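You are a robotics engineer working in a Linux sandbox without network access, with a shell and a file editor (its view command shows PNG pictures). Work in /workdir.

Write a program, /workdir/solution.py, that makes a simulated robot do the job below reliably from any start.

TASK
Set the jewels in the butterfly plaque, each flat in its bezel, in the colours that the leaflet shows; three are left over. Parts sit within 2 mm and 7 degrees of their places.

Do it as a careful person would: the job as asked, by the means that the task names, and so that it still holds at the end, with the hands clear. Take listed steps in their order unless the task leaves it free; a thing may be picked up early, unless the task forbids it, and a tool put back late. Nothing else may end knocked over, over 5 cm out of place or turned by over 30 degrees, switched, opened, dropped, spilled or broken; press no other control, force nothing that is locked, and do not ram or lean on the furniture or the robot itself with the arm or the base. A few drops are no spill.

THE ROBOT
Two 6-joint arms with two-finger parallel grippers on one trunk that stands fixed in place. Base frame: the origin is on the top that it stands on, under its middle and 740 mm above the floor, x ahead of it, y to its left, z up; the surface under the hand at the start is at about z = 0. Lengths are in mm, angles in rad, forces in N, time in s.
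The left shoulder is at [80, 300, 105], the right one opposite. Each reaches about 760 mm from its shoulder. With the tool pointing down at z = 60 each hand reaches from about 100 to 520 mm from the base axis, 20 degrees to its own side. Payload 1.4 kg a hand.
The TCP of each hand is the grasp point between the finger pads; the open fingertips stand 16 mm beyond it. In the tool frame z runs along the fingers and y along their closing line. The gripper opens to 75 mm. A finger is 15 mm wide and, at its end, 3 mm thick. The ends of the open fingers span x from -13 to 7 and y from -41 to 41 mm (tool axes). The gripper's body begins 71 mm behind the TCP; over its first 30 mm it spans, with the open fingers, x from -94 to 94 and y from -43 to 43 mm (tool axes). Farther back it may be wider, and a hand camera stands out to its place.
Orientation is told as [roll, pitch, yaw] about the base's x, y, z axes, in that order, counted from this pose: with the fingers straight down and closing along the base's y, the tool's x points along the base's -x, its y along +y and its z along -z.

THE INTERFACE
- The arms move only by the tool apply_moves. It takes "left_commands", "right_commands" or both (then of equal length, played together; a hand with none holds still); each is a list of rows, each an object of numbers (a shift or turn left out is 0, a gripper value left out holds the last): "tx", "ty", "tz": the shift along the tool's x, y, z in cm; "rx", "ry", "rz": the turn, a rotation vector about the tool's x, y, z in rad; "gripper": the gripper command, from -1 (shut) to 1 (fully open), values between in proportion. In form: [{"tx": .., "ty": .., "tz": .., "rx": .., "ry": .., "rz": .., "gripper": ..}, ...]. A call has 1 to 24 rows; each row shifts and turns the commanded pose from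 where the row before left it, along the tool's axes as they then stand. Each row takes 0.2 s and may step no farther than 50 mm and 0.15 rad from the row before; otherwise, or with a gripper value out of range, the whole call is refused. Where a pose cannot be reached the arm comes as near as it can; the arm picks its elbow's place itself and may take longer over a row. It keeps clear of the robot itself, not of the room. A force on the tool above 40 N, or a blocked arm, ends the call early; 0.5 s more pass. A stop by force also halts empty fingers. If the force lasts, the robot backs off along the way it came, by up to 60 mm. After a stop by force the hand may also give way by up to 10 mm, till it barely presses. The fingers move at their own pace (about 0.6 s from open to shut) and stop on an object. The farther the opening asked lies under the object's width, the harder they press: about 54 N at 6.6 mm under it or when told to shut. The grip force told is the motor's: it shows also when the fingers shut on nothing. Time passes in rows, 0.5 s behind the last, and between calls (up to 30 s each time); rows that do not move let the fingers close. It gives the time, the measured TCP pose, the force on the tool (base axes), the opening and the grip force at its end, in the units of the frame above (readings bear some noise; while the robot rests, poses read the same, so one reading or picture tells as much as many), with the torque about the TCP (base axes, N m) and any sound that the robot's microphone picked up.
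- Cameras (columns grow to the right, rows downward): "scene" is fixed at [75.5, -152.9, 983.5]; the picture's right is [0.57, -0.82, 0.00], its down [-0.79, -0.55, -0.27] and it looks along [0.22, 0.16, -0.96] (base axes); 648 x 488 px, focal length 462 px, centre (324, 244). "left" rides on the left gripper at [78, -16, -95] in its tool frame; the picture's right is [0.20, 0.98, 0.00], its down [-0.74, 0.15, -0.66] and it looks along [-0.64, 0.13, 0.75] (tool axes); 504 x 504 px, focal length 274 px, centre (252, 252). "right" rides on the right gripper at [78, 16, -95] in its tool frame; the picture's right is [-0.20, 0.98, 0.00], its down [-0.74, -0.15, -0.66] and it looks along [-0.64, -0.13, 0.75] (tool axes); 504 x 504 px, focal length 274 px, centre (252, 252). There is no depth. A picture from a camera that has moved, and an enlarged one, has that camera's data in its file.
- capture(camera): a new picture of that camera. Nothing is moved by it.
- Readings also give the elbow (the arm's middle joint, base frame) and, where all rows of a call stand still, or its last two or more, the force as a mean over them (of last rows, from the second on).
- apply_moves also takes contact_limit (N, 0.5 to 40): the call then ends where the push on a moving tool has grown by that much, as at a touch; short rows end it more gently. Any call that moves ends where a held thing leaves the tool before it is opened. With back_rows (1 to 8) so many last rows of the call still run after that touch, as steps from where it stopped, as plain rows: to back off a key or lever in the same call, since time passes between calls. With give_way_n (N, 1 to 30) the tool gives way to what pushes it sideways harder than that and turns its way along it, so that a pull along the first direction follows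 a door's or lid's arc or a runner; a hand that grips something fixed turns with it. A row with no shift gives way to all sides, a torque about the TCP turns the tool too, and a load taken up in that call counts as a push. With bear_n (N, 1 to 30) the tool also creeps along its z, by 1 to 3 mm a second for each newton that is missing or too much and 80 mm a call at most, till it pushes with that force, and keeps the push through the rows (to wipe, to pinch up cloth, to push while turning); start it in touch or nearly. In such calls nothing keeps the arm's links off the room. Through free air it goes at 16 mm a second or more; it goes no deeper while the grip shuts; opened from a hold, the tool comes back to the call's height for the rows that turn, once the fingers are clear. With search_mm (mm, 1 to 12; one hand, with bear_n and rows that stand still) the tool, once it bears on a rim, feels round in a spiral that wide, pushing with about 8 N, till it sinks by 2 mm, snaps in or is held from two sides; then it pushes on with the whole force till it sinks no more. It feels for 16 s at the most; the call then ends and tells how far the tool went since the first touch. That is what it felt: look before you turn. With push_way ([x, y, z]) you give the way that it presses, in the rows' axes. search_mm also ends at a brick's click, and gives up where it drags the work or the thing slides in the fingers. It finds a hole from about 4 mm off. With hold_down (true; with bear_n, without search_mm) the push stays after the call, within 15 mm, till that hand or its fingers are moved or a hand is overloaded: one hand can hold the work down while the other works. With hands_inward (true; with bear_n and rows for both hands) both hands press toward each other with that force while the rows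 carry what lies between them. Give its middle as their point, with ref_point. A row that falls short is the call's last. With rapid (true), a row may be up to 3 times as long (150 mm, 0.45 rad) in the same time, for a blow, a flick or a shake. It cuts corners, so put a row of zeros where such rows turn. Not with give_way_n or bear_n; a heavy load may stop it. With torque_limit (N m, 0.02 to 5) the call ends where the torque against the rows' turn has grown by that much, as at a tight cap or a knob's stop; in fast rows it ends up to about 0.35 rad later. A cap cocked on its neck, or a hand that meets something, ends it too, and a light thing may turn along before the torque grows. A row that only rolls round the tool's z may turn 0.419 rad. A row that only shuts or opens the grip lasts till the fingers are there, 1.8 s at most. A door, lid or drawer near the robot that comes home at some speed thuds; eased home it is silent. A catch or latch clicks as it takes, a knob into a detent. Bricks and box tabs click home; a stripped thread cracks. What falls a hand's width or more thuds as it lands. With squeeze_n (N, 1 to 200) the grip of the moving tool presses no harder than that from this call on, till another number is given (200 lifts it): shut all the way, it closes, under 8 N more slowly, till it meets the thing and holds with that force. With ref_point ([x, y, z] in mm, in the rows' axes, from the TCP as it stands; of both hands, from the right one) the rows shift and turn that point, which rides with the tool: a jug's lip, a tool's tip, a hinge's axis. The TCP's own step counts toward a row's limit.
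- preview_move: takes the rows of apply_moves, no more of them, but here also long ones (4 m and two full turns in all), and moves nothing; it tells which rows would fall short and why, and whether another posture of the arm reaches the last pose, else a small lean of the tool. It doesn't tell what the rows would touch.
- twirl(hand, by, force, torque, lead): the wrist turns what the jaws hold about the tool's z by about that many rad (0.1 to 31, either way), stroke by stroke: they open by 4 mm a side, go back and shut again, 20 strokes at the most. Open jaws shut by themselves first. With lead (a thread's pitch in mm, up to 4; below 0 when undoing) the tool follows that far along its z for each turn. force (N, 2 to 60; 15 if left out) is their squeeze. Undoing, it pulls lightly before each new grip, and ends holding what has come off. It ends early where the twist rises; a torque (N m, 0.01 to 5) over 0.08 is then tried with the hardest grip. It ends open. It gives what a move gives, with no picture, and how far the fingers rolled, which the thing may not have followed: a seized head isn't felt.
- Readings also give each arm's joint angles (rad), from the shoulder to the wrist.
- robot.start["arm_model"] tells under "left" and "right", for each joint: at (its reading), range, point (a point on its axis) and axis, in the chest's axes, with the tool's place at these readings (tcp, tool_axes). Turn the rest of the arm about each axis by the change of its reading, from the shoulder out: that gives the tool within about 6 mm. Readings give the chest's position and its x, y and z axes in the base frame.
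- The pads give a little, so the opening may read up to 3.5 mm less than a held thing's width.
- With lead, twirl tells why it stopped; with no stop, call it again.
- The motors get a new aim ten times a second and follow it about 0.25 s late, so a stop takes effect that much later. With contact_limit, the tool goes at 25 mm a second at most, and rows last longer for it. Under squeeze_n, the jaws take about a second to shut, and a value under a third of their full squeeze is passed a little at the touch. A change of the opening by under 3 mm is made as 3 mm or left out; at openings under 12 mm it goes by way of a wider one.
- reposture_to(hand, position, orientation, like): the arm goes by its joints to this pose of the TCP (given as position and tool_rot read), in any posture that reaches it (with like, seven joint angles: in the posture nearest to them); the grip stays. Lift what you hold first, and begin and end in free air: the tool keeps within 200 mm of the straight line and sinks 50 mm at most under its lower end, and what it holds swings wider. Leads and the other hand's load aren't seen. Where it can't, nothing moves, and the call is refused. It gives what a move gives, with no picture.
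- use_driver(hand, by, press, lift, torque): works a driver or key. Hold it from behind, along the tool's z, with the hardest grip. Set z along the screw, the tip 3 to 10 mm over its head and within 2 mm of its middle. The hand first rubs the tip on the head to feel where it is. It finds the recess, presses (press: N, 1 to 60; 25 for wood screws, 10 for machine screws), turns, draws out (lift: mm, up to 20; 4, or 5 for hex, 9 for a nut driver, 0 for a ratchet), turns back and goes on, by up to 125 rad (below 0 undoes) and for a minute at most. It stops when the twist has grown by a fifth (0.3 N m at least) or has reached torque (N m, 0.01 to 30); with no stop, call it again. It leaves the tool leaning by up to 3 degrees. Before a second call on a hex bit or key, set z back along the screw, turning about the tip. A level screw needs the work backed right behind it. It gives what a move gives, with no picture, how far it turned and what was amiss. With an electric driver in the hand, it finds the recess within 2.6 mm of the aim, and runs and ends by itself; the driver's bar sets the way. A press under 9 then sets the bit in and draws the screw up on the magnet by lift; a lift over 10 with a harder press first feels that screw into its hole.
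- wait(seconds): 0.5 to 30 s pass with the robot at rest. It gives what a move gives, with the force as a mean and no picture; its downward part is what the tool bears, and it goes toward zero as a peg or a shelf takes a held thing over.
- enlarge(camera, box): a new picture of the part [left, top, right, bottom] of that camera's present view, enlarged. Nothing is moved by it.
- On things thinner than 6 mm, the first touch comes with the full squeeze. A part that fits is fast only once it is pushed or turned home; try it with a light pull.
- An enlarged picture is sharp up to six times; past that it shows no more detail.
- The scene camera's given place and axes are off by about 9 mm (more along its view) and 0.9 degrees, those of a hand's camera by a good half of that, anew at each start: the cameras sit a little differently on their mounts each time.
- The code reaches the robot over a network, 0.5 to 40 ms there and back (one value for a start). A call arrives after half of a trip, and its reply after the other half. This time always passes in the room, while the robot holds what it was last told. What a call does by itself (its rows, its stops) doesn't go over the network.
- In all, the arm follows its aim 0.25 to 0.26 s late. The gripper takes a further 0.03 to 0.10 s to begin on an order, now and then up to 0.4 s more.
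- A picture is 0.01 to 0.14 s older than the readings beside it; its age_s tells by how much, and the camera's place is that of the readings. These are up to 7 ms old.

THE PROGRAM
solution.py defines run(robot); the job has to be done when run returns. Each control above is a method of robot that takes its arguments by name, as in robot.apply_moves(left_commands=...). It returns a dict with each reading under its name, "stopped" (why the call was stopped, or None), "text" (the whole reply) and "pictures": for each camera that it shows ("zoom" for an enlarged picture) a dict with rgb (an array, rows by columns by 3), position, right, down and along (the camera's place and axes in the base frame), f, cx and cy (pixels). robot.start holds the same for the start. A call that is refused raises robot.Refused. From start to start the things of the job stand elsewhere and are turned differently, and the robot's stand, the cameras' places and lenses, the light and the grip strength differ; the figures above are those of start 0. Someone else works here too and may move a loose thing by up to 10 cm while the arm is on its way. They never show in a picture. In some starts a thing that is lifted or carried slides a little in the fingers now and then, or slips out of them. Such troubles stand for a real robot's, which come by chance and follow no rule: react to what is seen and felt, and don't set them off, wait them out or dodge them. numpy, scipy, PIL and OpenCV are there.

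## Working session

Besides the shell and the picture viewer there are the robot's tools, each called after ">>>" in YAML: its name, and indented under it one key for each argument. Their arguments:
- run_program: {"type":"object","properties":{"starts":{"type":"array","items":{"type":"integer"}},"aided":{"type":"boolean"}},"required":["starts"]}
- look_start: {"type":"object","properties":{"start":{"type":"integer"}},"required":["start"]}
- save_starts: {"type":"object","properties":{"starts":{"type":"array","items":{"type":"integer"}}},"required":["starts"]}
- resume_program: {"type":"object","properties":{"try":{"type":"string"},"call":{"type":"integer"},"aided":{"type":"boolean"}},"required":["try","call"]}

Start 0 reads:
t: 0.0
left_position: [397.1, 296.3, 123.1]
left_tool_rot: [-0.005, 0.006, 0.002]
left_wrist_force: [-1.2, 0.4, -0.4]
left_moment: [0.02, 0.02, 0.0]
left_width: 75.0
left_gripper_force: 0.0
left_joint angles: [0.007, 0.433, 0.0, 1.306, 1.408, 1.566, 0.009]
left_elbow: [190.9, 298.9, 344.9]
right_position: [393.1, -295.8, 126.0]
right_tool_rot: [0.007, 0.03, -0.002]
right_wrist_force: [1.2, -0.2, 0.1]
right_moment: [0.03, 0.01, -0.03]
right_width: 75.0
right_gripper_force: 0.0
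right_joint angles: [0.009, 0.442, 0.0, 1.285, 1.445, 1.564, 0.009]
right_elbow: [192.8, -299.0, 343.9]
chest position: [0.1, -0.3, 105.0]
chest axes: [[1.0, 0.0, 0.0], [0.0, 1.0, 0.0], [0.0, 0.0, 1.0]]
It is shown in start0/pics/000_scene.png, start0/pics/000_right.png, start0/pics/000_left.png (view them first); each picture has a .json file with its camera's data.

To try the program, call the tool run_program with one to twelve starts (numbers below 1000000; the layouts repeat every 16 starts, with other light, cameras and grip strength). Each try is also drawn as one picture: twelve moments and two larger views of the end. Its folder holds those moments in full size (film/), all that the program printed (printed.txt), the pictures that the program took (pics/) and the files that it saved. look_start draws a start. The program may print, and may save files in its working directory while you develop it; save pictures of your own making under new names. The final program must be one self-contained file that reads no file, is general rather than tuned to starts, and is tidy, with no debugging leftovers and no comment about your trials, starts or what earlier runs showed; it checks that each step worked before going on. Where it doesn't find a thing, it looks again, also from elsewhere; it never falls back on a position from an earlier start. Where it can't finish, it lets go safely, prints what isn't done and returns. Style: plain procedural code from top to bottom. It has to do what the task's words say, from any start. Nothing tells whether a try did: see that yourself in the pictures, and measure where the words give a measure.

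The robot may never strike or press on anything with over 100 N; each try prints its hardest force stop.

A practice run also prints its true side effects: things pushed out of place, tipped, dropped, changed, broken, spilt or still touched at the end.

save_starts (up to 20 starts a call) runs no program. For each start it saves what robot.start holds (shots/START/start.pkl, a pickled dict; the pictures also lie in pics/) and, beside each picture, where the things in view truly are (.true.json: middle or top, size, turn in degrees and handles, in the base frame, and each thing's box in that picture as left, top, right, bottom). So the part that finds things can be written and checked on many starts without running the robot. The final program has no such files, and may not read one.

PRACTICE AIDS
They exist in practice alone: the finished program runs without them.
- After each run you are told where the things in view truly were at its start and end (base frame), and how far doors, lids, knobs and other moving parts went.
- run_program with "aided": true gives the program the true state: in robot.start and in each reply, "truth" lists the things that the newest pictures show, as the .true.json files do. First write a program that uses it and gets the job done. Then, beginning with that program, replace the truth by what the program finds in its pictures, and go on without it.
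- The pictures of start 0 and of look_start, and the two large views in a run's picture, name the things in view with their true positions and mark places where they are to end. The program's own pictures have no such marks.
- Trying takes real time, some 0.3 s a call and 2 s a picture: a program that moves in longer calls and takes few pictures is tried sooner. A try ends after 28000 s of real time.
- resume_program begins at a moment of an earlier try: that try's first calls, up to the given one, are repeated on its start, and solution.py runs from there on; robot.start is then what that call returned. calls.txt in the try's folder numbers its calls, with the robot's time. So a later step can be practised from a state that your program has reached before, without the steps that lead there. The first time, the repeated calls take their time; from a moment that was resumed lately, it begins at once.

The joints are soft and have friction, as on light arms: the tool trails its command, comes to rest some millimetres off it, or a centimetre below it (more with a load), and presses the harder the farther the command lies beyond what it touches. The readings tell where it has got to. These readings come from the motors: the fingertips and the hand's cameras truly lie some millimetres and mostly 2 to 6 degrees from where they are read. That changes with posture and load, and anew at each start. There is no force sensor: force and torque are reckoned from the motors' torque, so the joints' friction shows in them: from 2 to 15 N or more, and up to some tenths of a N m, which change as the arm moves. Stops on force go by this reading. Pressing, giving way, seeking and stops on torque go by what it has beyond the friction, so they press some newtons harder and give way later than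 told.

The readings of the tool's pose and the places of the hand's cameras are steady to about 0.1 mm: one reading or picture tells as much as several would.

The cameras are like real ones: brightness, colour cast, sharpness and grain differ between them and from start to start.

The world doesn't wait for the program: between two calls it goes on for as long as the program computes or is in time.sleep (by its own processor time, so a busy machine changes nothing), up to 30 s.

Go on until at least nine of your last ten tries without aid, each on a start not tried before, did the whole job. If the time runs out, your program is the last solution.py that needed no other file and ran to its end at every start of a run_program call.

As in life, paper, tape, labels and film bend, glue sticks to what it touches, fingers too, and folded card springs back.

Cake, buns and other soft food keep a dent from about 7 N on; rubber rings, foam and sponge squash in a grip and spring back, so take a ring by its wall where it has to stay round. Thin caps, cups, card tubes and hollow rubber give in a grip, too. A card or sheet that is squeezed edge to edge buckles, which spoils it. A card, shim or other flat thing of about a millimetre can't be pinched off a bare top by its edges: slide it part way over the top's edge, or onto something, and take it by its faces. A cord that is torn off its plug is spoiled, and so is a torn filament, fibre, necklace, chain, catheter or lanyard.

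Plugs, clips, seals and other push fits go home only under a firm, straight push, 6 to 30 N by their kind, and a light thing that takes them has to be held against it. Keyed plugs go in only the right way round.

```bash
cd /workdir; ls -laR . | head -50; cat start0/pics/*.json; nproc; free -g; python3 -c "import cv2, scipy, numpy; print(cv2.__version__, scipy.__version__, numpy.__version__)"
```

```text
.:
total 16
drwxr-xr-x  4 agent agent 4096 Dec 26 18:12 .
drwxr-xr-x 22 root  root  4096 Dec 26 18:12 ..
drwxr-xr-x  2 agent agent 4096 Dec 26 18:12 pics
drwxr-xr-x  3 agent agent 4096 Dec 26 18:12 start0

./pics:
total 8
drwxr-xr-x 2 agent agent 4096 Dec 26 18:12 .
drwxr-xr-x 4 agent agent 4096 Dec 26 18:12 ..

./start0:
total 12
drwxr-xr-x 3 agent agent 4096 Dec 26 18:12 .
drwxr-xr-x 4 agent agent 4096 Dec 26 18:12 ..
drwxr-xr-x 2 agent agent 4096 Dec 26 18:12 pics

./start0/pics:
total 1088
drwxr-xr-x 2 agent agent   4096 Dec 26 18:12 .
drwxr-xr-x 3 agent agent   4096 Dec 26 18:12 ..
-rw-r--r-- 1 agent agent    195 Jan  1  1970 000_left.json
-rw-r--r-- 1 agent agent 324110 Jan  1  1970 000_left.png
-rw-r--r-- 1 agent agent    197 Jan  1  1970 000_right.json
-rw-r--r-- 1 agent agent 319607 Jan  1  1970 000_right.png
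-rw-r--r-- 1 agent agent    194 Jan  1  1970 000_scene.json
-rw-r--r-- 1 agent agent 442245 Jan  1  1970 000_scene.png
{"position": [320.6, 280.4, 219.3], "right": [-0.2047, 0.9788, -0.0051], "down": [0.742, 0.1585, 0.6514], "along": [0.6385, 0.1295, -0.7587], "f": 273.7, "cx": 252.0, "cy": 252.0, "age_s": 0.025}{"position": [317.9, -280.5, 223.0], "right": [0.2043, 0.9789, -0.0004], "down": [0.7579, -0.1578, 0.6329], "along": [0.6195, -0.1296, -0.7742], "f": 273.7, "cx": 252.0, "cy": 252.0, "age_s": 0.04}{"position": [75.5, -152.9, 983.5], "right": [0.5747, -0.8184, 0.0], "down": [-0.7876, -0.5531, -0.2714], "along": [0.2221, 0.156, -0.9625], "f": 462.3, "cx": 324.0, "cy": 244.0, "age_s": 0.076}2
               total        used        free      shared  buff/cache   available
Mem:               3           0           3           0           0           3
Swap:              0           0           0
4.12.0 1.16.1 2.3.5
```

View /workdir/start0/pics/000_scene.png

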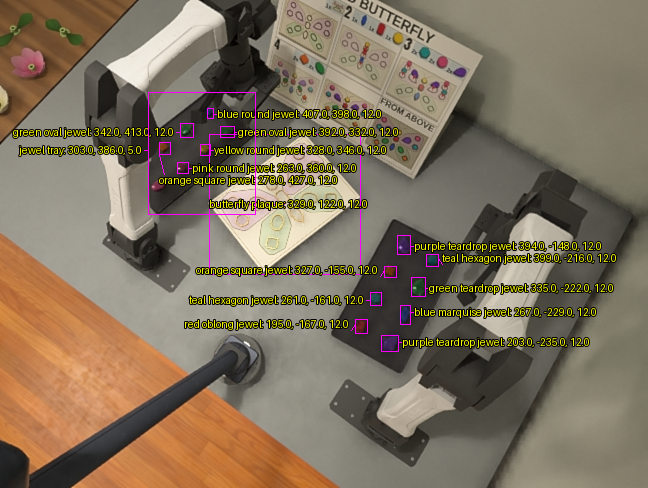

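View /workdir/start0/pics/000_right.png

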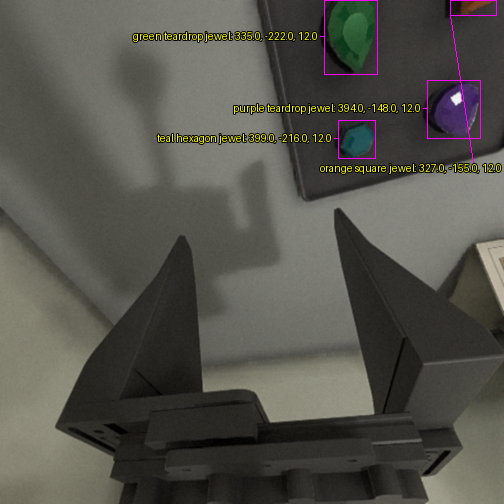

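View /workdir/start0/pics/000_left.png

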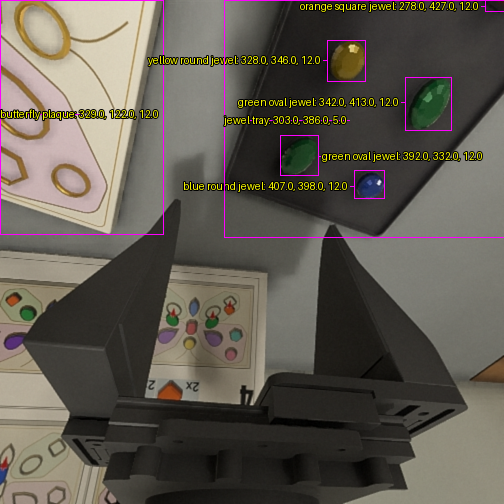

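>>> save_starts:
  starts: [0,1,2,3,4,5,6,7,8,9,10,11,12,13,14,15]

```text
shots/0: start.pkl, pics/000_scene.true.json, pics/000_right.true.json, pics/000_left.true.json
shots/1: start.pkl, pics/000_scene.true.json, pics/000_right.true.json, pics/000_left.true.json
shots/2: start.pkl, pics/000_scene.true.json, pics/000_right.true.json, pics/000_left.true.json
shots/3: start.pkl, pics/000_scene.true.json, pics/000_right.true.json, pics/000_left.true.json
shots/4: start.pkl, pics/000_scene.true.json, pics/000_right.true.json, pics/000_left.true.json
shots/5: start.pkl, pics/000_scene.true.json, pics/000_right.true.json, pics/000_left.true.json
shots/6: start.pkl, pics/000_scene.true.json, pics/000_right.true.json, pics/000_left.true.json
shots/7: start.pkl, pics/000_scene.true.json, pics/000_right.true.json, pics/000_left.true.json
shots/8: start.pkl, pics/000_scene.true.json, pics/000_right.true.json, pics/000_left.true.json
shots/9: start.pkl, pics/000_scene.true.json, pics/000_right.true.json, pics/000_left.true.json
shots/10: start.pkl, pics/000_scene.true.json, pics/000_right.true.json, pics/000_left.true.json
shots/11: start.pkl, pics/000_scene.true.json, pics/000_right.true.json, pics/000_left.true.json
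shots/12: start.pkl, pics/000_scene.true.json, pics/000_right.true.json, pics/000_left.true.json
shots/13: start.pkl, pics/000_scene.true.json, pics/000_right.true.json, pics/000_left.true.json
shots/14: start.pkl, pics/000_scene.true.json, pics/000_right.true.json, pics/000_left.true.json
shots/15: start.pkl, pics/000_scene.true.json, pics/000_right.true.json, pics/000_left.true.json
```

```bash
cd /workdir; ls shots/0 shots/0/pics; cat shots/0/pics/000_scene.true.json; echo; python3 -c "
import pickle
d=pickle.load(open('shots/0/start.pkl','rb'))
for k,v in d.items():
    if k=='pictures':
        for c,p in v.items(): print(c,{a:(b if a!='rgb' else b.shape) for a,b in p.items()})
    else: print(k,':',v)
"
```

```text
shots/0:
pics
start.pkl

shots/0/pics:
000_left.json
000_left.png
000_left.true.json
000_right.json
000_right.png
000_right.true.json
000_scene.json
000_scene.png
000_scene.true.json
{"time_s": 0.0, "things": [{"name": "butterfly plaque", "centre": [329.0, 122.0, 12.0], "size": [270.0, 200.0, 24.0], "yaw": -17.0, "tilt": 0, "foot_top_z": [0.0, 24.0], "box": [209, 134, 360, 274]}, {"name": "yellow round jewel", "centre": [328.0, 346.0, 12.0], "size": [21.0, 21.0, 16.0], "yaw": -22.0, "tilt": 0, "foot_top_z": [4.0, 20.0], "box": [200, 144, 210, 155]}, {"name": "red oblong jewel", "centre": [195.0, -167.0, 12.0], "size": [27.0, 18.0, 16.0], "yaw": 6.0, "tilt": 0, "foot_top_z": [4.0, 20.0], "box": [355, 319, 367, 333]}, {"name": "blue marquise jewel", "centre": [267.0, -229.0, 12.0], "size": [40.0, 17.0, 16.0], "yaw": 17.0, "tilt": 0, "foot_top_z": [4.0, 20.0], "box": [400, 305, 410, 324]}, {"name": "purple teardrop jewel", "centre": [203.0, -235.0, 12.0], "size": [41.0, 27.0, 16.0], "yaw": -10.0, "tilt": 0, "foot_top_z": [4.0, 20.0], "box": [381, 335, 398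, 351]}, {"name": "pink round jewel", "centre": [263.0, 360.0, 12.0], "size": [21.0, 21.0, 16.0], "yaw": -38.0, "tilt": 0, "foot_top_z": [4.0, 20.0], "box": [177, 162, 188, 173]}, {"name": "teal hexagon jewel", "centre": [261.0, -161.0, 12.0], "size": [25.0, 22.0, 16.0], "yaw": 26.0, "tilt": 0, "foot_top_z": [4.0, 20.0], "box": [370, 292, 381, 305]}, {"name": "green oval jewel", "centre": [342.0, 413.0, 12.0], "size": [32.0, 21.0, 16.0], "yaw": 0.0, "tilt": 0, "foot_top_z": [4.0, 20.0], "box": [180, 123, 193, 137]}, {"name": "orange square jewel", "centre": [278.0, 427.0, 12.0], "size": [19.0, 19.0, 16.0], "yaw": -12.0, "tilt": 0, "foot_top_z": [4.0, 20.0], "box": [159, 142, 170, 154]}, {"name": "purple teardrop jewel", "centre": [394.0, -148.0, 12.0], "size": [41.0, 27.0, 16.0], "yaw": 28.0, "tilt": 0, "foot_top_z": [4.0, 20.0], "box": [397, 235, 410, 254]}, {"name": "teal hexagon jewel", "centre": [399.0, -216.0, 12.0], "size": [25.0, 22.0, 16.0], "yaw": 39.0, "tilt": 0, "foot_top_z": [4.0, 20.0], "box": [426, 254, 438, 266]}, {"name": "green oval jewel", "centre": [392.0, 332.0, 12.0], "size": [32.0, 21.0, 16.0], "yaw": -33.0, "tilt": 0, "foot_top_z": [4.0, 20.0], "box": [220, 126, 234, 137]}, {"name": "orange square jewel", "centre": [327.0, -155.0, 12.0], "size": [19.0, 19.0, 16.0], "yaw": 9.0, "tilt": 0, "foot_top_z": [4.0, 20.0], "box": [384, 266, 396, 277]}, {"name": "green teardrop jewel", "centre": [335.0, -222.0, 12.0], "size": [41.0, 27.0, 16.0], "yaw": 12.0, "tilt": 0, "foot_top_z": [4.0, 20.0], "box": [411, 277, 425, 296]}, {"name": "blue round jewel", "centre": [407.0, 398.0, 12.0], "size": [21.0, 21.0, 16.0], "yaw": -14.0, "tilt": 0, "foot_top_z": [4.0, 20.0], "box": [207, 108, 213, 118]}, {"name": "jewel tray", "centre": [303.0, 386.0, 5.0], "size": [165.0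, 290.0, 9.0], "yaw": -102.0, "tilt": 0, "foot_top_z": [0.0, 9.0], "box": [148, 92, 255, 214]}]}
stopped : None
text : t: 0.0
left_position: [397.1, 296.3, 123.1]
left_tool_rot: [-0.005, 0.006, 0.002]
left_wrist_force: [-1.2, 0.4, -0.4]
left_moment: [0.02, 0.02, 0.0]
left_width: 75.0
left_gripper_force: 0.0
left_joint angles: [0.007, 0.433, 0.0, 1.306, 1.408, 1.566, 0.009]
left_elbow: [190.9, 298.9, 344.9]
right_position: [393.1, -295.8, 126.0]
right_tool_rot: [0.007, 0.03, -0.002]
right_wrist_force: [1.2, -0.2, 0.1]
right_moment: [0.03, 0.01, -0.03]
right_width: 75.0
right_gripper_force: 0.0
right_joint angles: [0.009, 0.442, 0.0, 1.285, 1.445, 1.564, 0.009]
right_elbow: [192.8, -299.0, 343.9]
chest position: [0.1, -0.3, 105.0]
chest axes: [[1.0, 0.0, 0.0], [0.0, 1.0, 0.0], [0.0, 0.0, 1.0]]
t : 0.0
left_position : [397.1, 296.3, 123.1]
left_tool_rot : [-0.005, 0.006, 0.002]
left_wrist_force : [-1.2, 0.4, -0.4]
left_moment : [0.02, 0.02, 0.0]
left_width : 75.0
left_gripper_force : 0.0
left_joint angles : [0.007, 0.433, 0.0, 1.306, 1.408, 1.566, 0.009]
left_elbow : [190.9, 298.9, 344.9]
right_position : [393.1, -295.8, 126.0]
right_tool_rot : [0.007, 0.03, -0.002]
right_wrist_force : [1.2, -0.2, 0.1]
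right_moment : [0.03, 0.01, -0.03]
right_width : 75.0
right_gripper_force : 0.0
right_joint angles : [0.009, 0.442, 0.0, 1.285, 1.445, 1.564, 0.009]
right_elbow : [192.8, -299.0, 343.9]
chest position : [0.1, -0.3, 105.0]
chest axes : [[1.0, 0.0, 0.0], [0.0, 1.0, 0.0], [0.0, 0.0, 1.0]]
scene {'position': array([  75.5, -152.9,  983.5]), 'right': array([ 0.5747, -0.8184,  0.    ]), 'down': array([-0.7876, -0.5531, -0.2714]), 'along': array([ 0.2221,  0.156 , -0.9625]), 'f': 462.3, 'cx': 324.0, 'cy': 244.0, 'age_s': 0.076, 'rgb': (488, 648, 3)}
right {'position': array([ 317.9, -280.5,  223. ]), 'right': array([ 2.043e-01,  9.789e-01, -4.000e-04]), 'down': array([ 0.7579, -0.1578,  0.6329]), 'along': array([ 0.6195, -0.1296, -0.7742]), 'f': 273.7, 'cx': 252.0, 'cy': 252.0, 'age_s': 0.04, 'rgb': (504, 504, 3)}
left {'position': array([320.6, 280.4, 219.3]), 'right': array([-0.2047,  0.9788, -0.0051]), 'down': array([0.742 , 0.1585, 0.6514]), 'along': array([ 0.6385,  0.1295, -0.7587]), 'f': 273.7, 'cx': 252.0, 'cy': 252.0, 'age_s': 0.025, 'rgb': (504, 504, 3)}
arm_model : {'left': {'at': [0.0075, 0.43302, 0.0, 1.30498, 1.40883, 1.56539, 0.00942], 'range': [[-2.58309, 3.01942], [-1.53589, 2.05949], [0.0, 0.0], [0.03491, 3.05433], [-1.53589, 1.53589], [0.03491, 3.10669], [-2.05949, 2.05949]], 'point': [[60.0, 300.0, -40.9], [80.0, 299.8, 0.0], [80.0, 299.8, 0.0], [190.8, 299.0, 239.7], [442.3, 297.1, 258.0], [481.4, 296.9, 183.8], [441.8, 297.0, 148.7]], 'axis': [[0.0, 0.0, -1.0], [0.0075, 1.0, 0.0], [0.0, 0.0, 0.0], [0.0075, 1.0, 0.0], [0.0075, 1.0, 0.0], [1.0, -0.0075, -0.0053], [0.0054, 0.0054, 1.0]], 'slides': [False, False, False, False, False, False, False], 'tcp': [397.1, 296.2, 18.0], 'tool_axes': [[-1.0, -0.0019, 0.0054], [-0.0019, 1.0, -0.0053], [-0.0054, -0.0054, -1.0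]]}, 'right': {'at': [0.00803, 0.44209, 0.0, 1.28474, 1.44496, 1.56347, 0.00925], 'range': [[-2.58309, 3.01942], [-1.53589, 2.05949], [0.0, 0.0], [0.03491, 3.05433], [-1.53589, 1.53589], [0.03491, 3.10669], [-2.05949, 2.05949]], 'point': [[60.0, -300.0, -40.9], [80.0, -299.8, 0.0], [80.0, -299.8, 0.0], [193.0, -298.9, 238.6], [444.3, -296.9, 259.8], [481.6, -296.6, 184.7], [441.0, -296.7, 150.6]], 'axis': [[0.0, 0.0, 1.0], [-0.008, 1.0, 0.0], [0.0, 0.0, 0.0], [-0.008, 1.0, 0.0], [-0.008, 1.0, 0.0], [-0.9995, -0.008, 0.0301], [-0.0302, 0.0071, -0.9995]], 'slides': [False, False, False, False, False, False, False], 'tcp': [393.1, -295.7, 21.0], 'tool_axes': [[-0.9995, 0.0012, 0.0302], [0.0014, 1.0, 0.0071], [-0.0302, 0.0071, -0.9995]]}}
```

```bash
cd /workdir; mkdir -p tmp; python3 -c "
import pickle,cv2,numpy as np
ims=[pickle.load(open(f'shots/{i}/start.pkl','rb'))['pictures']['scene']['rgb'] for i in range(16)]
print([i.shape for i in ims])
for k in range(4):
    a=ims[4*k:4*k+4]
    m=np.vstack([np.hstack(a[:2]),np.hstack(a[2:])])
    cv2.imwrite(f'tmp/scenes{k}.png',m[:,:,::-1])
"
```

```text
[(488, 648, 3), (488, 648, 3), (488, 648, 3), (488, 648, 3), (488, 648, 3), (488, 648, 3), (488, 648, 3), (488, 648, 3), (488, 648, 3), (488, 648, 3), (488, 648, 3), (488, 648, 3), (488, 648, 3), (488, 648, 3), (488, 648, 3), (488, 648, 3)]
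```

View /workdir/tmp/scenes0.png

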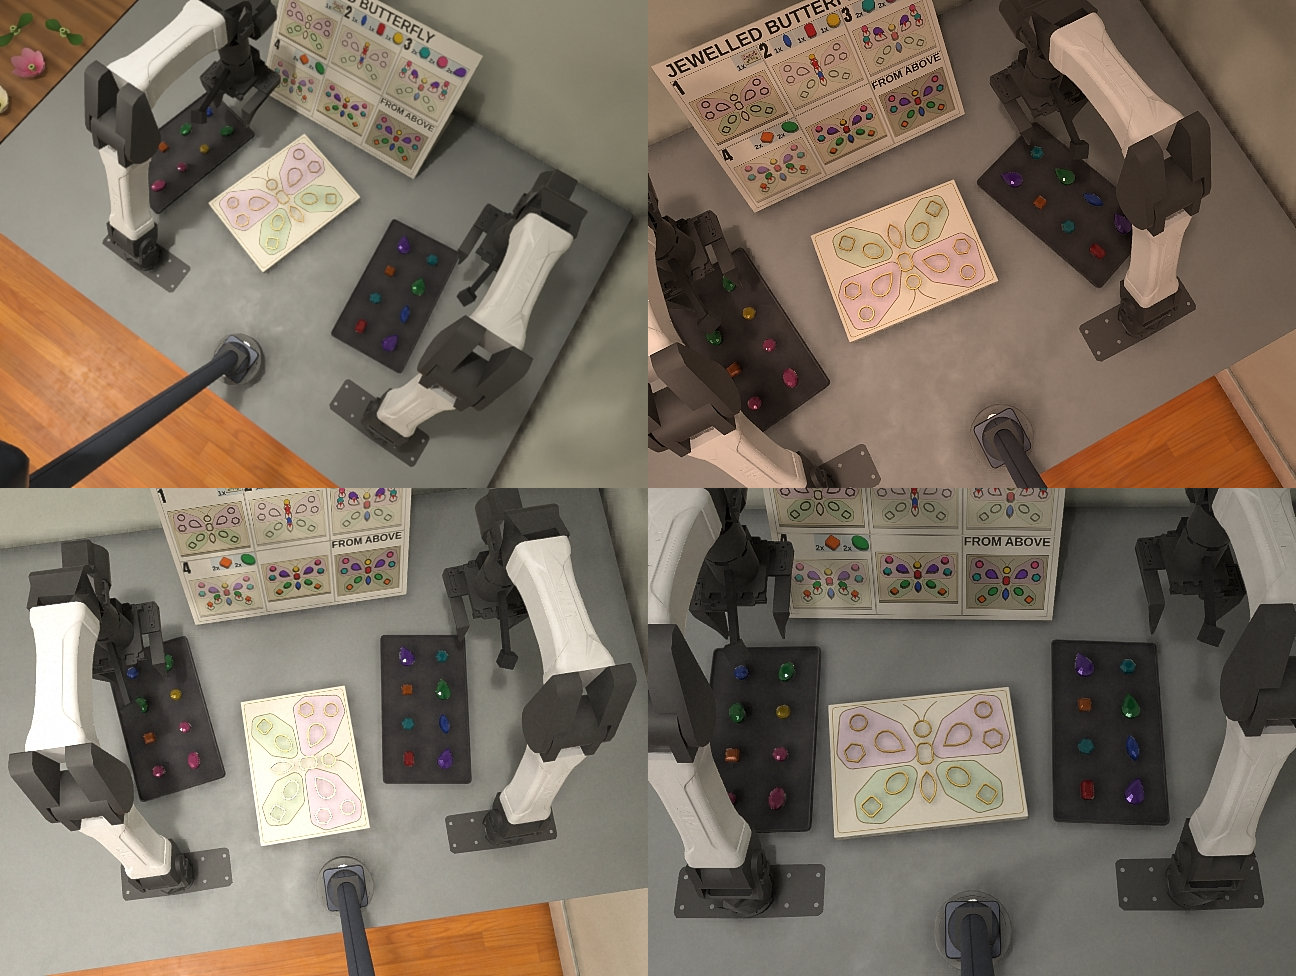

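View /workdir/tmp/scenes1.png

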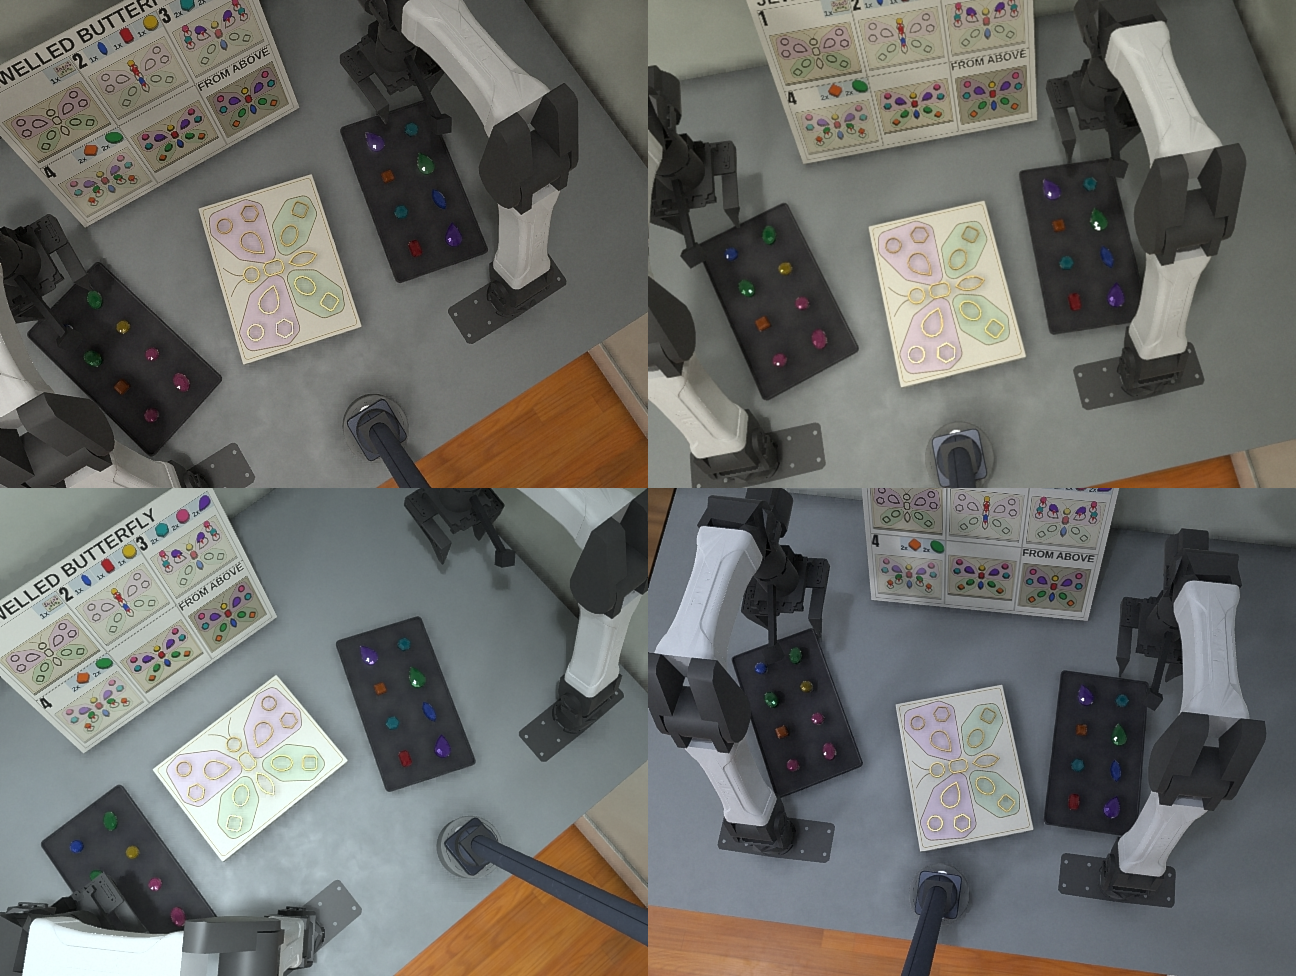

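```bash
cd /workdir; python3 -c "
import json,pickle
for i in range(16):
    T={}
    for c in ['scene','left','right']:
        for t in json.load(open(f'shots/{i}/pics/000_{c}.true.json'))['things']:
            T[(t['name'],tuple(t['centre']))]=t
    d=pickle.load(open(f'shots/{i}/start.pkl','rb'))
    print('START',i,len(T),d['pictures']['scene']['position'],d['pictures']['scene']['f'],d['pictures']['left']['f'],d['pictures']['right']['f'],d['left_position'])
    for k,t in sorted(T.items()):
        if 'jewel' not in k[0] or 'tray' in k[0]: print('   ',t['name'],t['centre'],t['size'],t['yaw'])
    print('    L',[(k[0][:-6]) for k in sorted(T) if k[0].endswith('jewel') and k[1][1]>0])
    print('    R',[(k[0][:-6]) for k in sorted(T) if k[0].endswith('jewel') and k[1][1]<0])
"
```

```text
START 0 16 [  75.5 -152.9  983.5] 462.3 273.7 273.7 [397.1, 296.3, 123.1]
    butterfly plaque [329.0, 122.0, 12.0] [270.0, 200.0, 24.0] -17.0
    jewel tray [303.0, 386.0, 5.0] [165.0, 290.0, 9.0] -102.0
    L ['blue round', 'green oval', 'green oval', 'orange square', 'pink round', 'yellow round']
    R ['blue marquise', 'green teardrop', 'orange square', 'purple teardrop', 'purple teardrop', 'red oblong', 'teal hexagon', 'teal hexagon']
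START 1 16 [  71.7   18.3 1017.5] 603.7 273.7 273.7 [397.6, 295.9, 106.9]
    butterfly plaque [336.0, 9.0, 12.0] [270.0, 200.0, 24.0] 85.0
    jewel tray [334.0, 310.0, 5.0] [165.0, 290.0, 9.0] -82.0
    L ['blue round', 'green oval', 'green oval', 'orange square', 'pink round', 'pink round', 'yellow round']
    R ['blue marquise', 'orange square', 'purple teardrop', 'purple teardrop', 'red oblong', 'teal hexagon', 'teal hexagon']
START 2 16 [107.3  14.2 990.8] 530.7 273.7 273.7 [396.9, 295.5, 131.0]
    butterfly plaque [225.0, 43.0, 12.0] [270.0, 200.0, 24.0] -179.0
    jewel tray [353.0, 295.0, 5.0] [165.0, 290.0, 9.0] -80.0
    L ['blue round', 'green oval', 'green oval', 'orange square', 'pink round', 'pink round', 'yellow round']
    R ['blue marquise', 'orange square', 'purple teardrop', 'purple teardrop', 'red oblong', 'teal hexagon', 'teal hexagon']
START 3 16 [-73.1   7.3 939.4] 670.4 273.7 273.7 [394.0, 295.8, 121.8]
    butterfly plaque [240.0, 63.0, 12.0] [270.0, 200.0, 24.0] -84.0
    L ['blue round', 'green oval', 'green oval', 'orange square', 'pink round', 'pink round', 'yellow round']
    R ['blue marquise', 'green teardrop', 'orange square', 'purple teardrop', 'purple teardrop', 'red oblong', 'teal hexagon', 'teal hexagon']
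START 4 16 [ 128.6   16.6 1016.3] 608.7 273.7 273.7 [397.2, 295.0, 127.5]
    butterfly plaque [297.0, 0.0, 12.0] [270.0, 200.0, 24.0] -14.0
    L ['blue round', 'green oval', 'green oval', 'orange square', 'pink round', 'pink round', 'yellow round']
    R ['blue marquise', 'green teardrop', 'orange square', 'purple teardrop', 'purple teardrop', 'red oblong', 'teal hexagon', 'teal hexagon']
START 5 16 [ 15.5  -9.9 983.7] 614.3 273.7 273.7 [396.3, 295.9, 128.6]
    butterfly plaque [255.0, -28.0, 12.0] [270.0, 200.0, 24.0] 2.0
    L ['blue round', 'green oval', 'green oval', 'orange square', 'pink round', 'pink round', 'yellow round']
    R ['blue marquise', 'green teardrop', 'orange square', 'purple teardrop', 'purple teardrop', 'red oblong', 'teal hexagon', 'teal hexagon']
START 6 16 [ 114.9  216.4 1056.8] 617.3 273.7 273.7 [202.3, 521.5, 119.5]
    butterfly plaque [335.0, 202.0, 12.0] [270.0, 200.0, 24.0] -89.0
    jewel tray [306.0, 479.0, 5.0] [165.0, 290.0, 9.0] -90.0
    L ['green oval', 'green oval', 'orange square', 'pink oval', 'pink round', 'pink round', 'yellow round']
    R ['blue marquise', 'orange square', 'purple teardrop', 'purple teardrop', 'red oblong', 'teal hexagon', 'teal hexagon']
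START 7 16 [  40.4  -35.3 1013. ] 573.0 273.7 273.7 [396.8, 295.3, 132.2]
    butterfly plaque [224.0, -10.0, 12.0] [270.0, 200.0, 24.0] 18.0
    L ['blue round', 'green oval', 'green oval', 'orange square', 'pink round', 'pink round', 'yellow round']
    R ['blue marquise', 'green teardrop', 'orange square', 'purple teardrop', 'purple teardrop', 'red oblong', 'teal hexagon', 'teal hexagon']
START 8 16 [ 101.1  277.9 1067.2] 564.3 273.7 273.7 [395.2, 295.9, 121.8]
    butterfly plaque [294.0, 226.0, 12.0] [270.0, 200.0, 24.0] -10.0
    leaflet [630.0, 203.0, 133.0] [420.0, 193.0, 265.0] -90.0
    L ['blue round', 'green oval', 'green oval', 'orange square', 'pink round', 'pink round', 'red oblong', 'teal hexagon', 'yellow round']
    R ['blue marquise', 'purple teardrop', 'purple teardrop', 'teal hexagon']
START 9 16 [  5.7 -24.1 979.5] 598.9 273.7 273.7 [397.0, 295.5, 124.9]
    butterfly plaque [324.0, -2.0, 12.0] [270.0, 200.0, 24.0] -167.0
    L ['blue round', 'green oval', 'green oval', 'orange square', 'pink round', 'pink round', 'yellow round']
    R ['blue marquise', 'green teardrop', 'orange square', 'purple teardrop', 'purple teardrop', 'red oblong', 'teal hexagon', 'teal hexagon']
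START 10 16 [-6.000e-01 -1.130e+02  9.866e+02] 593.7 273.7 273.7 [392.2, 295.2, 122.0]
    butterfly plaque [212.0, 4.0, 12.0] [270.0, 200.0, 24.0] 179.0
    L ['blue round', 'green oval', 'green oval', 'orange square', 'pink round', 'pink round', 'yellow round']
    R ['blue marquise', 'green teardrop', 'orange square', 'purple teardrop', 'purple teardrop', 'red oblong', 'teal hexagon', 'teal hexagon']
START 11 16 [ 100.2 -130.6 1003.3] 461.1 273.7 273.7 [397.7, 295.5, 112.9]
    butterfly plaque [320.0, 106.0, 12.0] [270.0, 200.0, 24.0] -161.0
    jewel tray [336.0, 413.0, 5.0] [165.0, 290.0, 9.0] -107.0
    L ['blue round', 'green oval', 'green oval', 'orange square', 'pink round', 'yellow round']
    R ['blue marquise', 'green teardrop', 'orange square', 'purple teardrop', 'purple teardrop', 'red oblong', 'teal hexagon', 'teal hexagon']
START 12 16 [  90.6  112.7 1044.9] 533.2 273.7 273.7 [397.5, 295.7, 121.3]
    butterfly plaque [291.0, -73.0, 12.0] [270.0, 200.0, 24.0] -11.0
    jewel tray [446.0, -366.0, 5.0] [165.0, 290.0, 9.0] -88.0
    L ['blue round', 'green oval', 'green oval', 'orange square', 'pink round', 'pink round', 'yellow round']
    R ['blue marquise', 'orange square', 'purple teardrop', 'purple teardrop', 'red oblong', 'teal hexagon', 'teal hexagon']
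START 13 16 [  99.4  162.4 1063.9] 652.9 273.7 273.7 [194.0, 526.5, 127.0]
    butterfly plaque [352.0, 217.0, 12.0] [270.0, 200.0, 24.0] -86.0
    jewel tray [306.0, 481.0, 5.0] [165.0, 290.0, 9.0] -99.0
    L ['green oval', 'green oval', 'orange square', 'pink oval', 'pink round', 'pink round', 'yellow round']
    R ['blue marquise', 'orange square', 'purple teardrop', 'purple teardrop', 'red oblong', 'teal hexagon', 'teal hexagon']
START 14 16 [  71.1  109.1 1010.5] 600.9 273.7 273.7 [397.1, 295.8, 127.4]
    butterfly plaque [250.0, -89.0, 12.0] [270.0, 200.0, 24.0] 160.0
    jewel tray [321.0, -373.0, 5.0] [165.0, 290.0, 9.0] -88.0
    L ['blue round', 'green oval', 'green oval', 'orange square', 'pink round', 'pink round', 'yellow round']
    R ['blue marquise', 'green teardrop', 'orange square', 'purple teardrop', 'red oblong', 'teal hexagon', 'teal hexagon']
START 15 16 [  86.8 -105.4 1043.4] 535.5 273.7 273.7 [185.4, 529.8, 116.4]
    butterfly plaque [277.0, 221.0, 12.0] [270.0, 200.0, 24.0] 16.0
    jewel tray [271.0, 501.0, 5.0] [165.0, 290.0, 9.0] -98.0
    L ['green oval', 'green oval', 'orange square', 'pink oval', 'pink round', 'pink round', 'purple teardrop', 'yellow round']
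    R ['blue marquise', 'orange square', 'purple teardrop', 'red oblong', 'teal hexagon', 'teal hexagon']
```

View /workdir/tmp/scenes2.png

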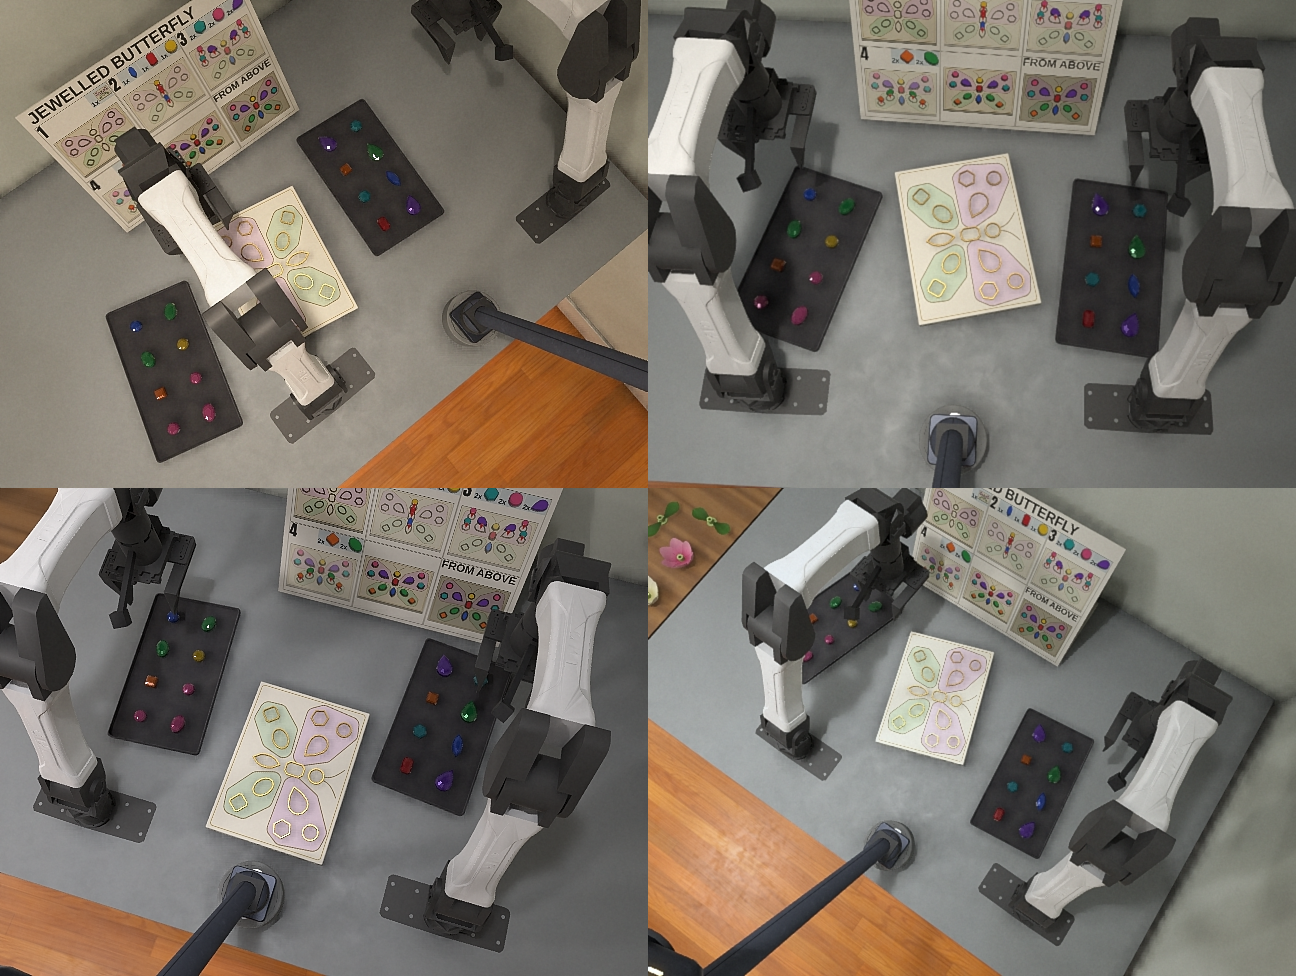

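View /workdir/tmp/scenes3.png

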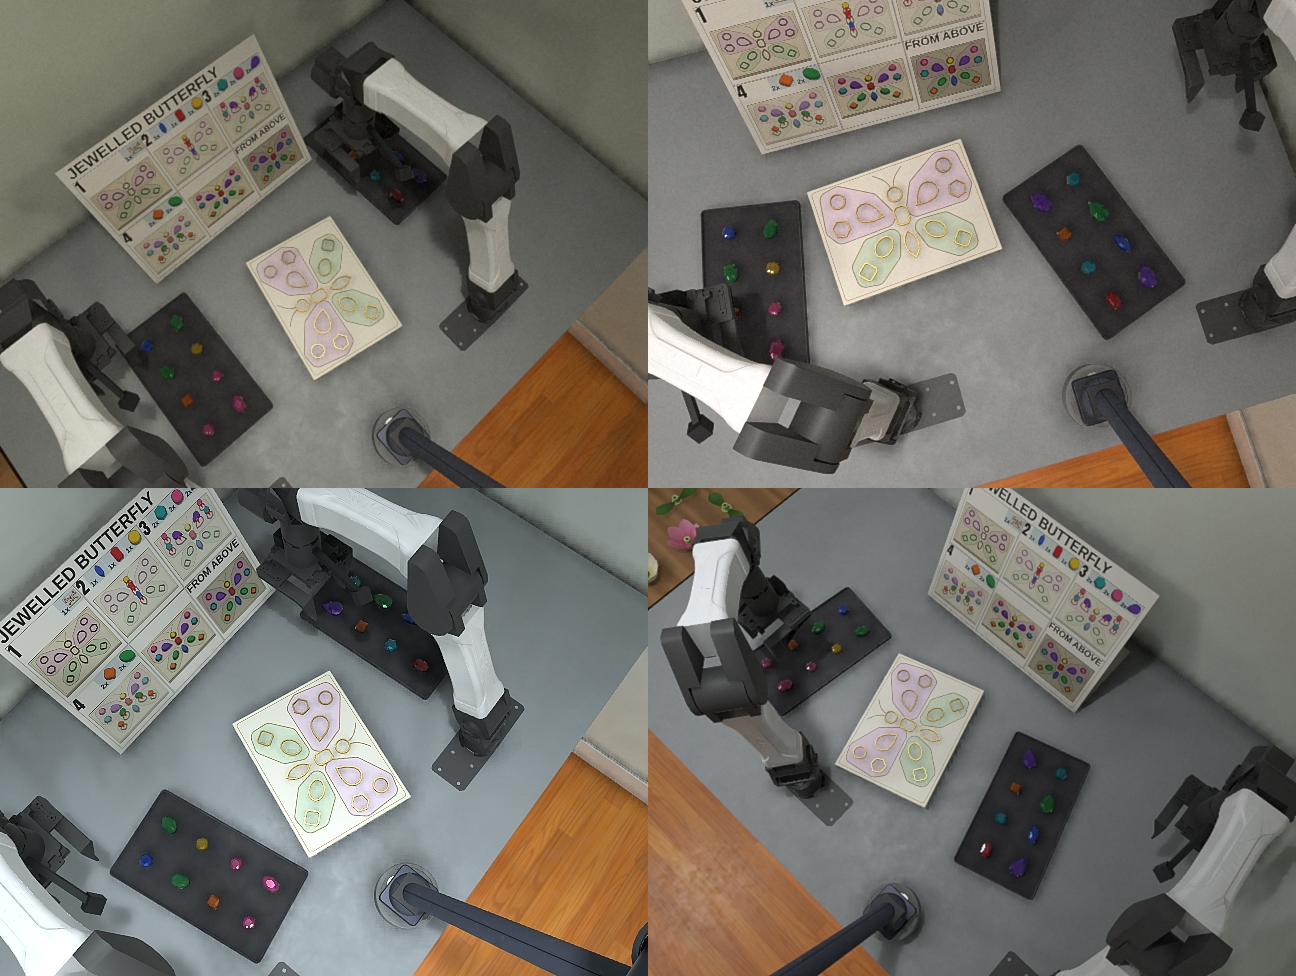

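```bash
cd /workdir; cat > solution.py <<'EOF'
import numpy as np
def run(robot):
    r=robot.enlarge(camera='scene', box=[130,0,410,140])
    print(r['text']); print({k:(v if k!='rgb' else v.shape) for k,v in r['pictures']['zoom'].items()})
    r=robot.enlarge(camera='scene', box=[310,45,410,130])
    print({k:(v if k!='rgb' else v.shape) for k,v in r['pictures']['zoom'].items()})
    r=robot.enlarge(camera='scene', box=[170,180,390,360])
    print({k:(v if k!='rgb' else v.shape) for k,v in r['pictures']['zoom'].items()})
    r=robot.enlarge(camera='scene', box=[390,140,540,340])
    print({k:(v if k!='rgb' else v.shape) for k,v in r['pictures']['zoom'].items()})
    r=robot.enlarge(camera='left', box=[130,0,382,252])
    print({k:(v if k!='rgb' else v.shape) for k,v in r['pictures']['zoom'].items()})
    r=robot.enlarge(camera='left', box=[0,0,504,504])
    print({k:(v if k!='rgb' else v.shape) for k,v in r['pictures']['zoom'].items()})
    r=robot.enlarge(camera='left', box=[0,0,504,252])
    print({k:(v if k!='rgb' else v.shape) for k,v in r['pictures']['zoom'].items()})
    r=robot.apply_moves(left_commands=[{'gripper':-1}]*3,right_commands=[{'gripper':-0.4}]*3)
    print(r['text']); print(r.keys(), r['pictures'].keys())
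    r=robot.capture(camera='left')
    print(r['text']); print(r.keys(), r['pictures'].keys())
    r=robot.preview_move(right_commands=[{'ty':40,'tz':6}])
    print(r['text']); print(r.keys())
    print(robot.start.get('truth'))
    print([a for a in dir(robot) if not a.startswith('_')])
EOF
```

```text
(no output)
```

>>> run_program:
  starts: [3]
  aided: true

```text
start 3: the program ran to its end; ended at 2 s after 10 calls; force stops 0; side effects: none; picture: runs/002_start3/film.png
truly, at the start (base frame, mm): butterfly plaque middle [240.0, 63.0, 12.0], turned -84.0 degrees; yellow round jewel middle [318.0, 273.0, 12.0], turned -9.0 degrees; red oblong jewel middle [192.0, -168.0, 12.0], turned -2.0 degrees; blue marquise jewel middle [254.0, -239.0, 12.0], turned 9.0 degrees; purple teardrop jewel middle [190.0, -236.0, 12.0], turned -19.0 degrees; pink round jewel middle [252.0, 273.0, 12.0], turned -25.0 degrees; teal hexagon jewel middle [258.0, -171.0, 12.0], turned 17.0 degrees; green oval jewel middle [317.0, 341.0, 12.0], turned 13.0 degrees; orange square jewel middle [251.0, 341.0, 12.0], turned 1.0 degrees; purple teardrop jewel middle [391.0, -177.0, 12.0], turned 19.0 degrees; pink round jewel middle [185.0, 340.0, 12.0], turned 4.0 degrees; teal hexagon jewel middle [386.0, -245.0, 12.0], turned 31.0 degrees; green oval jewel middle [384.0, 274.0, 12.0], turned -20.0 degrees; orange square jewel middle [324.0, -174.0, 12.0], turned 1.0 degrees; blue round jewel middle [383.0, 342.0, 12.0], turned -1.0 degrees; green teardrop jewel middle [322.0, -242.0, 12.0], turned 4.0 degrees
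truly, at the end (base frame, mm): butterfly plaque middle [240.0, 63.0, 12.0], turned -84.0 degrees; yellow round jewel middle [318.0, 273.0, 12.0], turned -9.0 degrees; red oblong jewel middle [192.0, -168.0, 12.0], turned -2.0 degrees; blue marquise jewel middle [254.0, -239.0, 12.0], turned 9.0 degrees; purple teardrop jewel middle [190.0, -236.0, 12.0], turned -19.0 degrees; pink round jewel middle [252.0, 273.0, 12.0], turned -25.0 degrees; teal hexagon jewel middle [258.0, -171.0, 12.0], turned 17.0 degrees; green oval jewel middle [317.0, 341.0, 12.0], turned 13.0 degrees; orange square jewel middle [251.0, 341.0, 12.0], turned 1.0 degrees; purple teardrop jewel middle [391.0, -177.0, 12.0], turned 19.0 degrees; pink round jewel middle [185.0, 340.0, 12.0], turned 4.0 degrees; teal hexagon jewel middle [386.0, -245.0, 12.0], turned 31.0 degrees; green oval jewel middle [384.0, 274.0, 12.0], turned -20.0 degrees; orange square jewel middle [324.0, -174.0, 12.0], turned 1.0 degrees; blue round jewel middle [383.0, 342.0, 12.0], turned -1.0 degrees; green teardrop jewel middle [322.0, -242.0, 12.0], turned 4.0 degrees
he last pose from here; it does with the tool turned by [0.192, -0.192, 0.0] rad about the base axes)
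dict_keys(['stopped', 'text', 'right hand would fall short', 'truth', 'pictures'])
[{'name': 'butterfly plaque', 'centre': [240.0, 63.0, 12.0], 'size': [270.0, 200.0, 24.0], 'yaw': -84.0, 'tilt': 0, 'foot_top_z': [0.0, 24.0]}, {'name': 'yellow round jewel', 'centre': [318.0, 273.0, 12.0], 'size': [21.0, 21.0, 16.0], 'yaw': -9.0, 'tilt': 0, 'foot_top_z': [4.0, 20.0]}, {'name': 'red oblong jewel', 'centre': [192.0, -168.0, 12.0], 'size': [27.0, 18.0, 16.0], 'yaw': -2.0, 'tilt': 0, 'foot_top_z': [4.0, 20.0]}, {'name': 'blue marquise jewel', 'centre': [254.0, -239.0, 12.0], 'size': [40.0, 17.0, 16.0], 'yaw': 9.0, 'tilt': 0, 'foot_top_z': [4.0, 20.0]}, {'name': 'purple teardrop jewel', 'centre': [190.0, -236.0, 12.0], 'size': [41.0, 27.0, 16.0], 'yaw': -19.0, 'tilt': 0, 'foot_top_z': [4.0, 20.0]}, {'name': 'pink round jewel', 'centre': [252.0, 273.0, 12.0], 'size': [21.0, 21.0, 16.0], 'yaw': -25.0, 'tilt': 0, 'foot_top_z': [4.0, 20.0]}, {'name': 'teal hexagon jewel', 'centre': [258.0, -171.0, 12.0], 'size': [25.0, 22.0, 16.0], 'yaw': 17.0, 'tilt': 0, 'foot_top_z': [4.0, 20.0]}, {'name': 'green oval jewel', 'centre': [317.0, 341.0, 12.0], 'size': [32.0, 21.0, 16.0], 'yaw': 13.0, 'tilt': 0, 'foot_top_z': [4.0, 20.0]}, {'name': 'orange square jewel', 'centre': [251.0, 341.0, 12.0], 'size': [19.0, 19.0, 16.0], 'yaw': 1.0, 'tilt': 0, 'foot_top_z': [4.0, 20.0]}, {'name': 'purple teardrop jewel', 'centre': [391.0, -177.0, 12.0], 'size': [41.0, 27.0, 16.0], 'yaw': 19.0, 'tilt': 0, 'foot_top_z': [4.0, 20.0]}, {'name': 'pink round jewel', 'centre': [185.0, 340.0, 12.0], 'size': [21.0, 21.0, 16.0], 'yaw': 4.0, 'tilt': 0, 'foot_top_z': [4.0, 20.0]}, {'name': 'teal hexagon jewel', 'centre': [386.0, -245.0, 12.0], 'size': [25.0, 22.0, 16.0], 'yaw': 31.0, 'tilt': 0, 'foot_top_z': [4.0, 20.0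]}, {'name': 'green oval jewel', 'centre': [384.0, 274.0, 12.0], 'size': [32.0, 21.0, 16.0], 'yaw': -20.0, 'tilt': 0, 'foot_top_z': [4.0, 20.0]}, {'name': 'orange square jewel', 'centre': [324.0, -174.0, 12.0], 'size': [19.0, 19.0, 16.0], 'yaw': 1.0, 'tilt': 0, 'foot_top_z': [4.0, 20.0]}, {'name': 'blue round jewel', 'centre': [383.0, 342.0, 12.0], 'size': [21.0, 21.0, 16.0], 'yaw': -1.0, 'tilt': 0, 'foot_top_z': [4.0, 20.0]}, {'name': 'green teardrop jewel', 'centre': [322.0, -242.0, 12.0], 'size': [41.0, 27.0, 16.0], 'yaw': 4.0, 'tilt': 0, 'foot_top_z': [4.0, 20.0]}]
['Refused', 'start']
```

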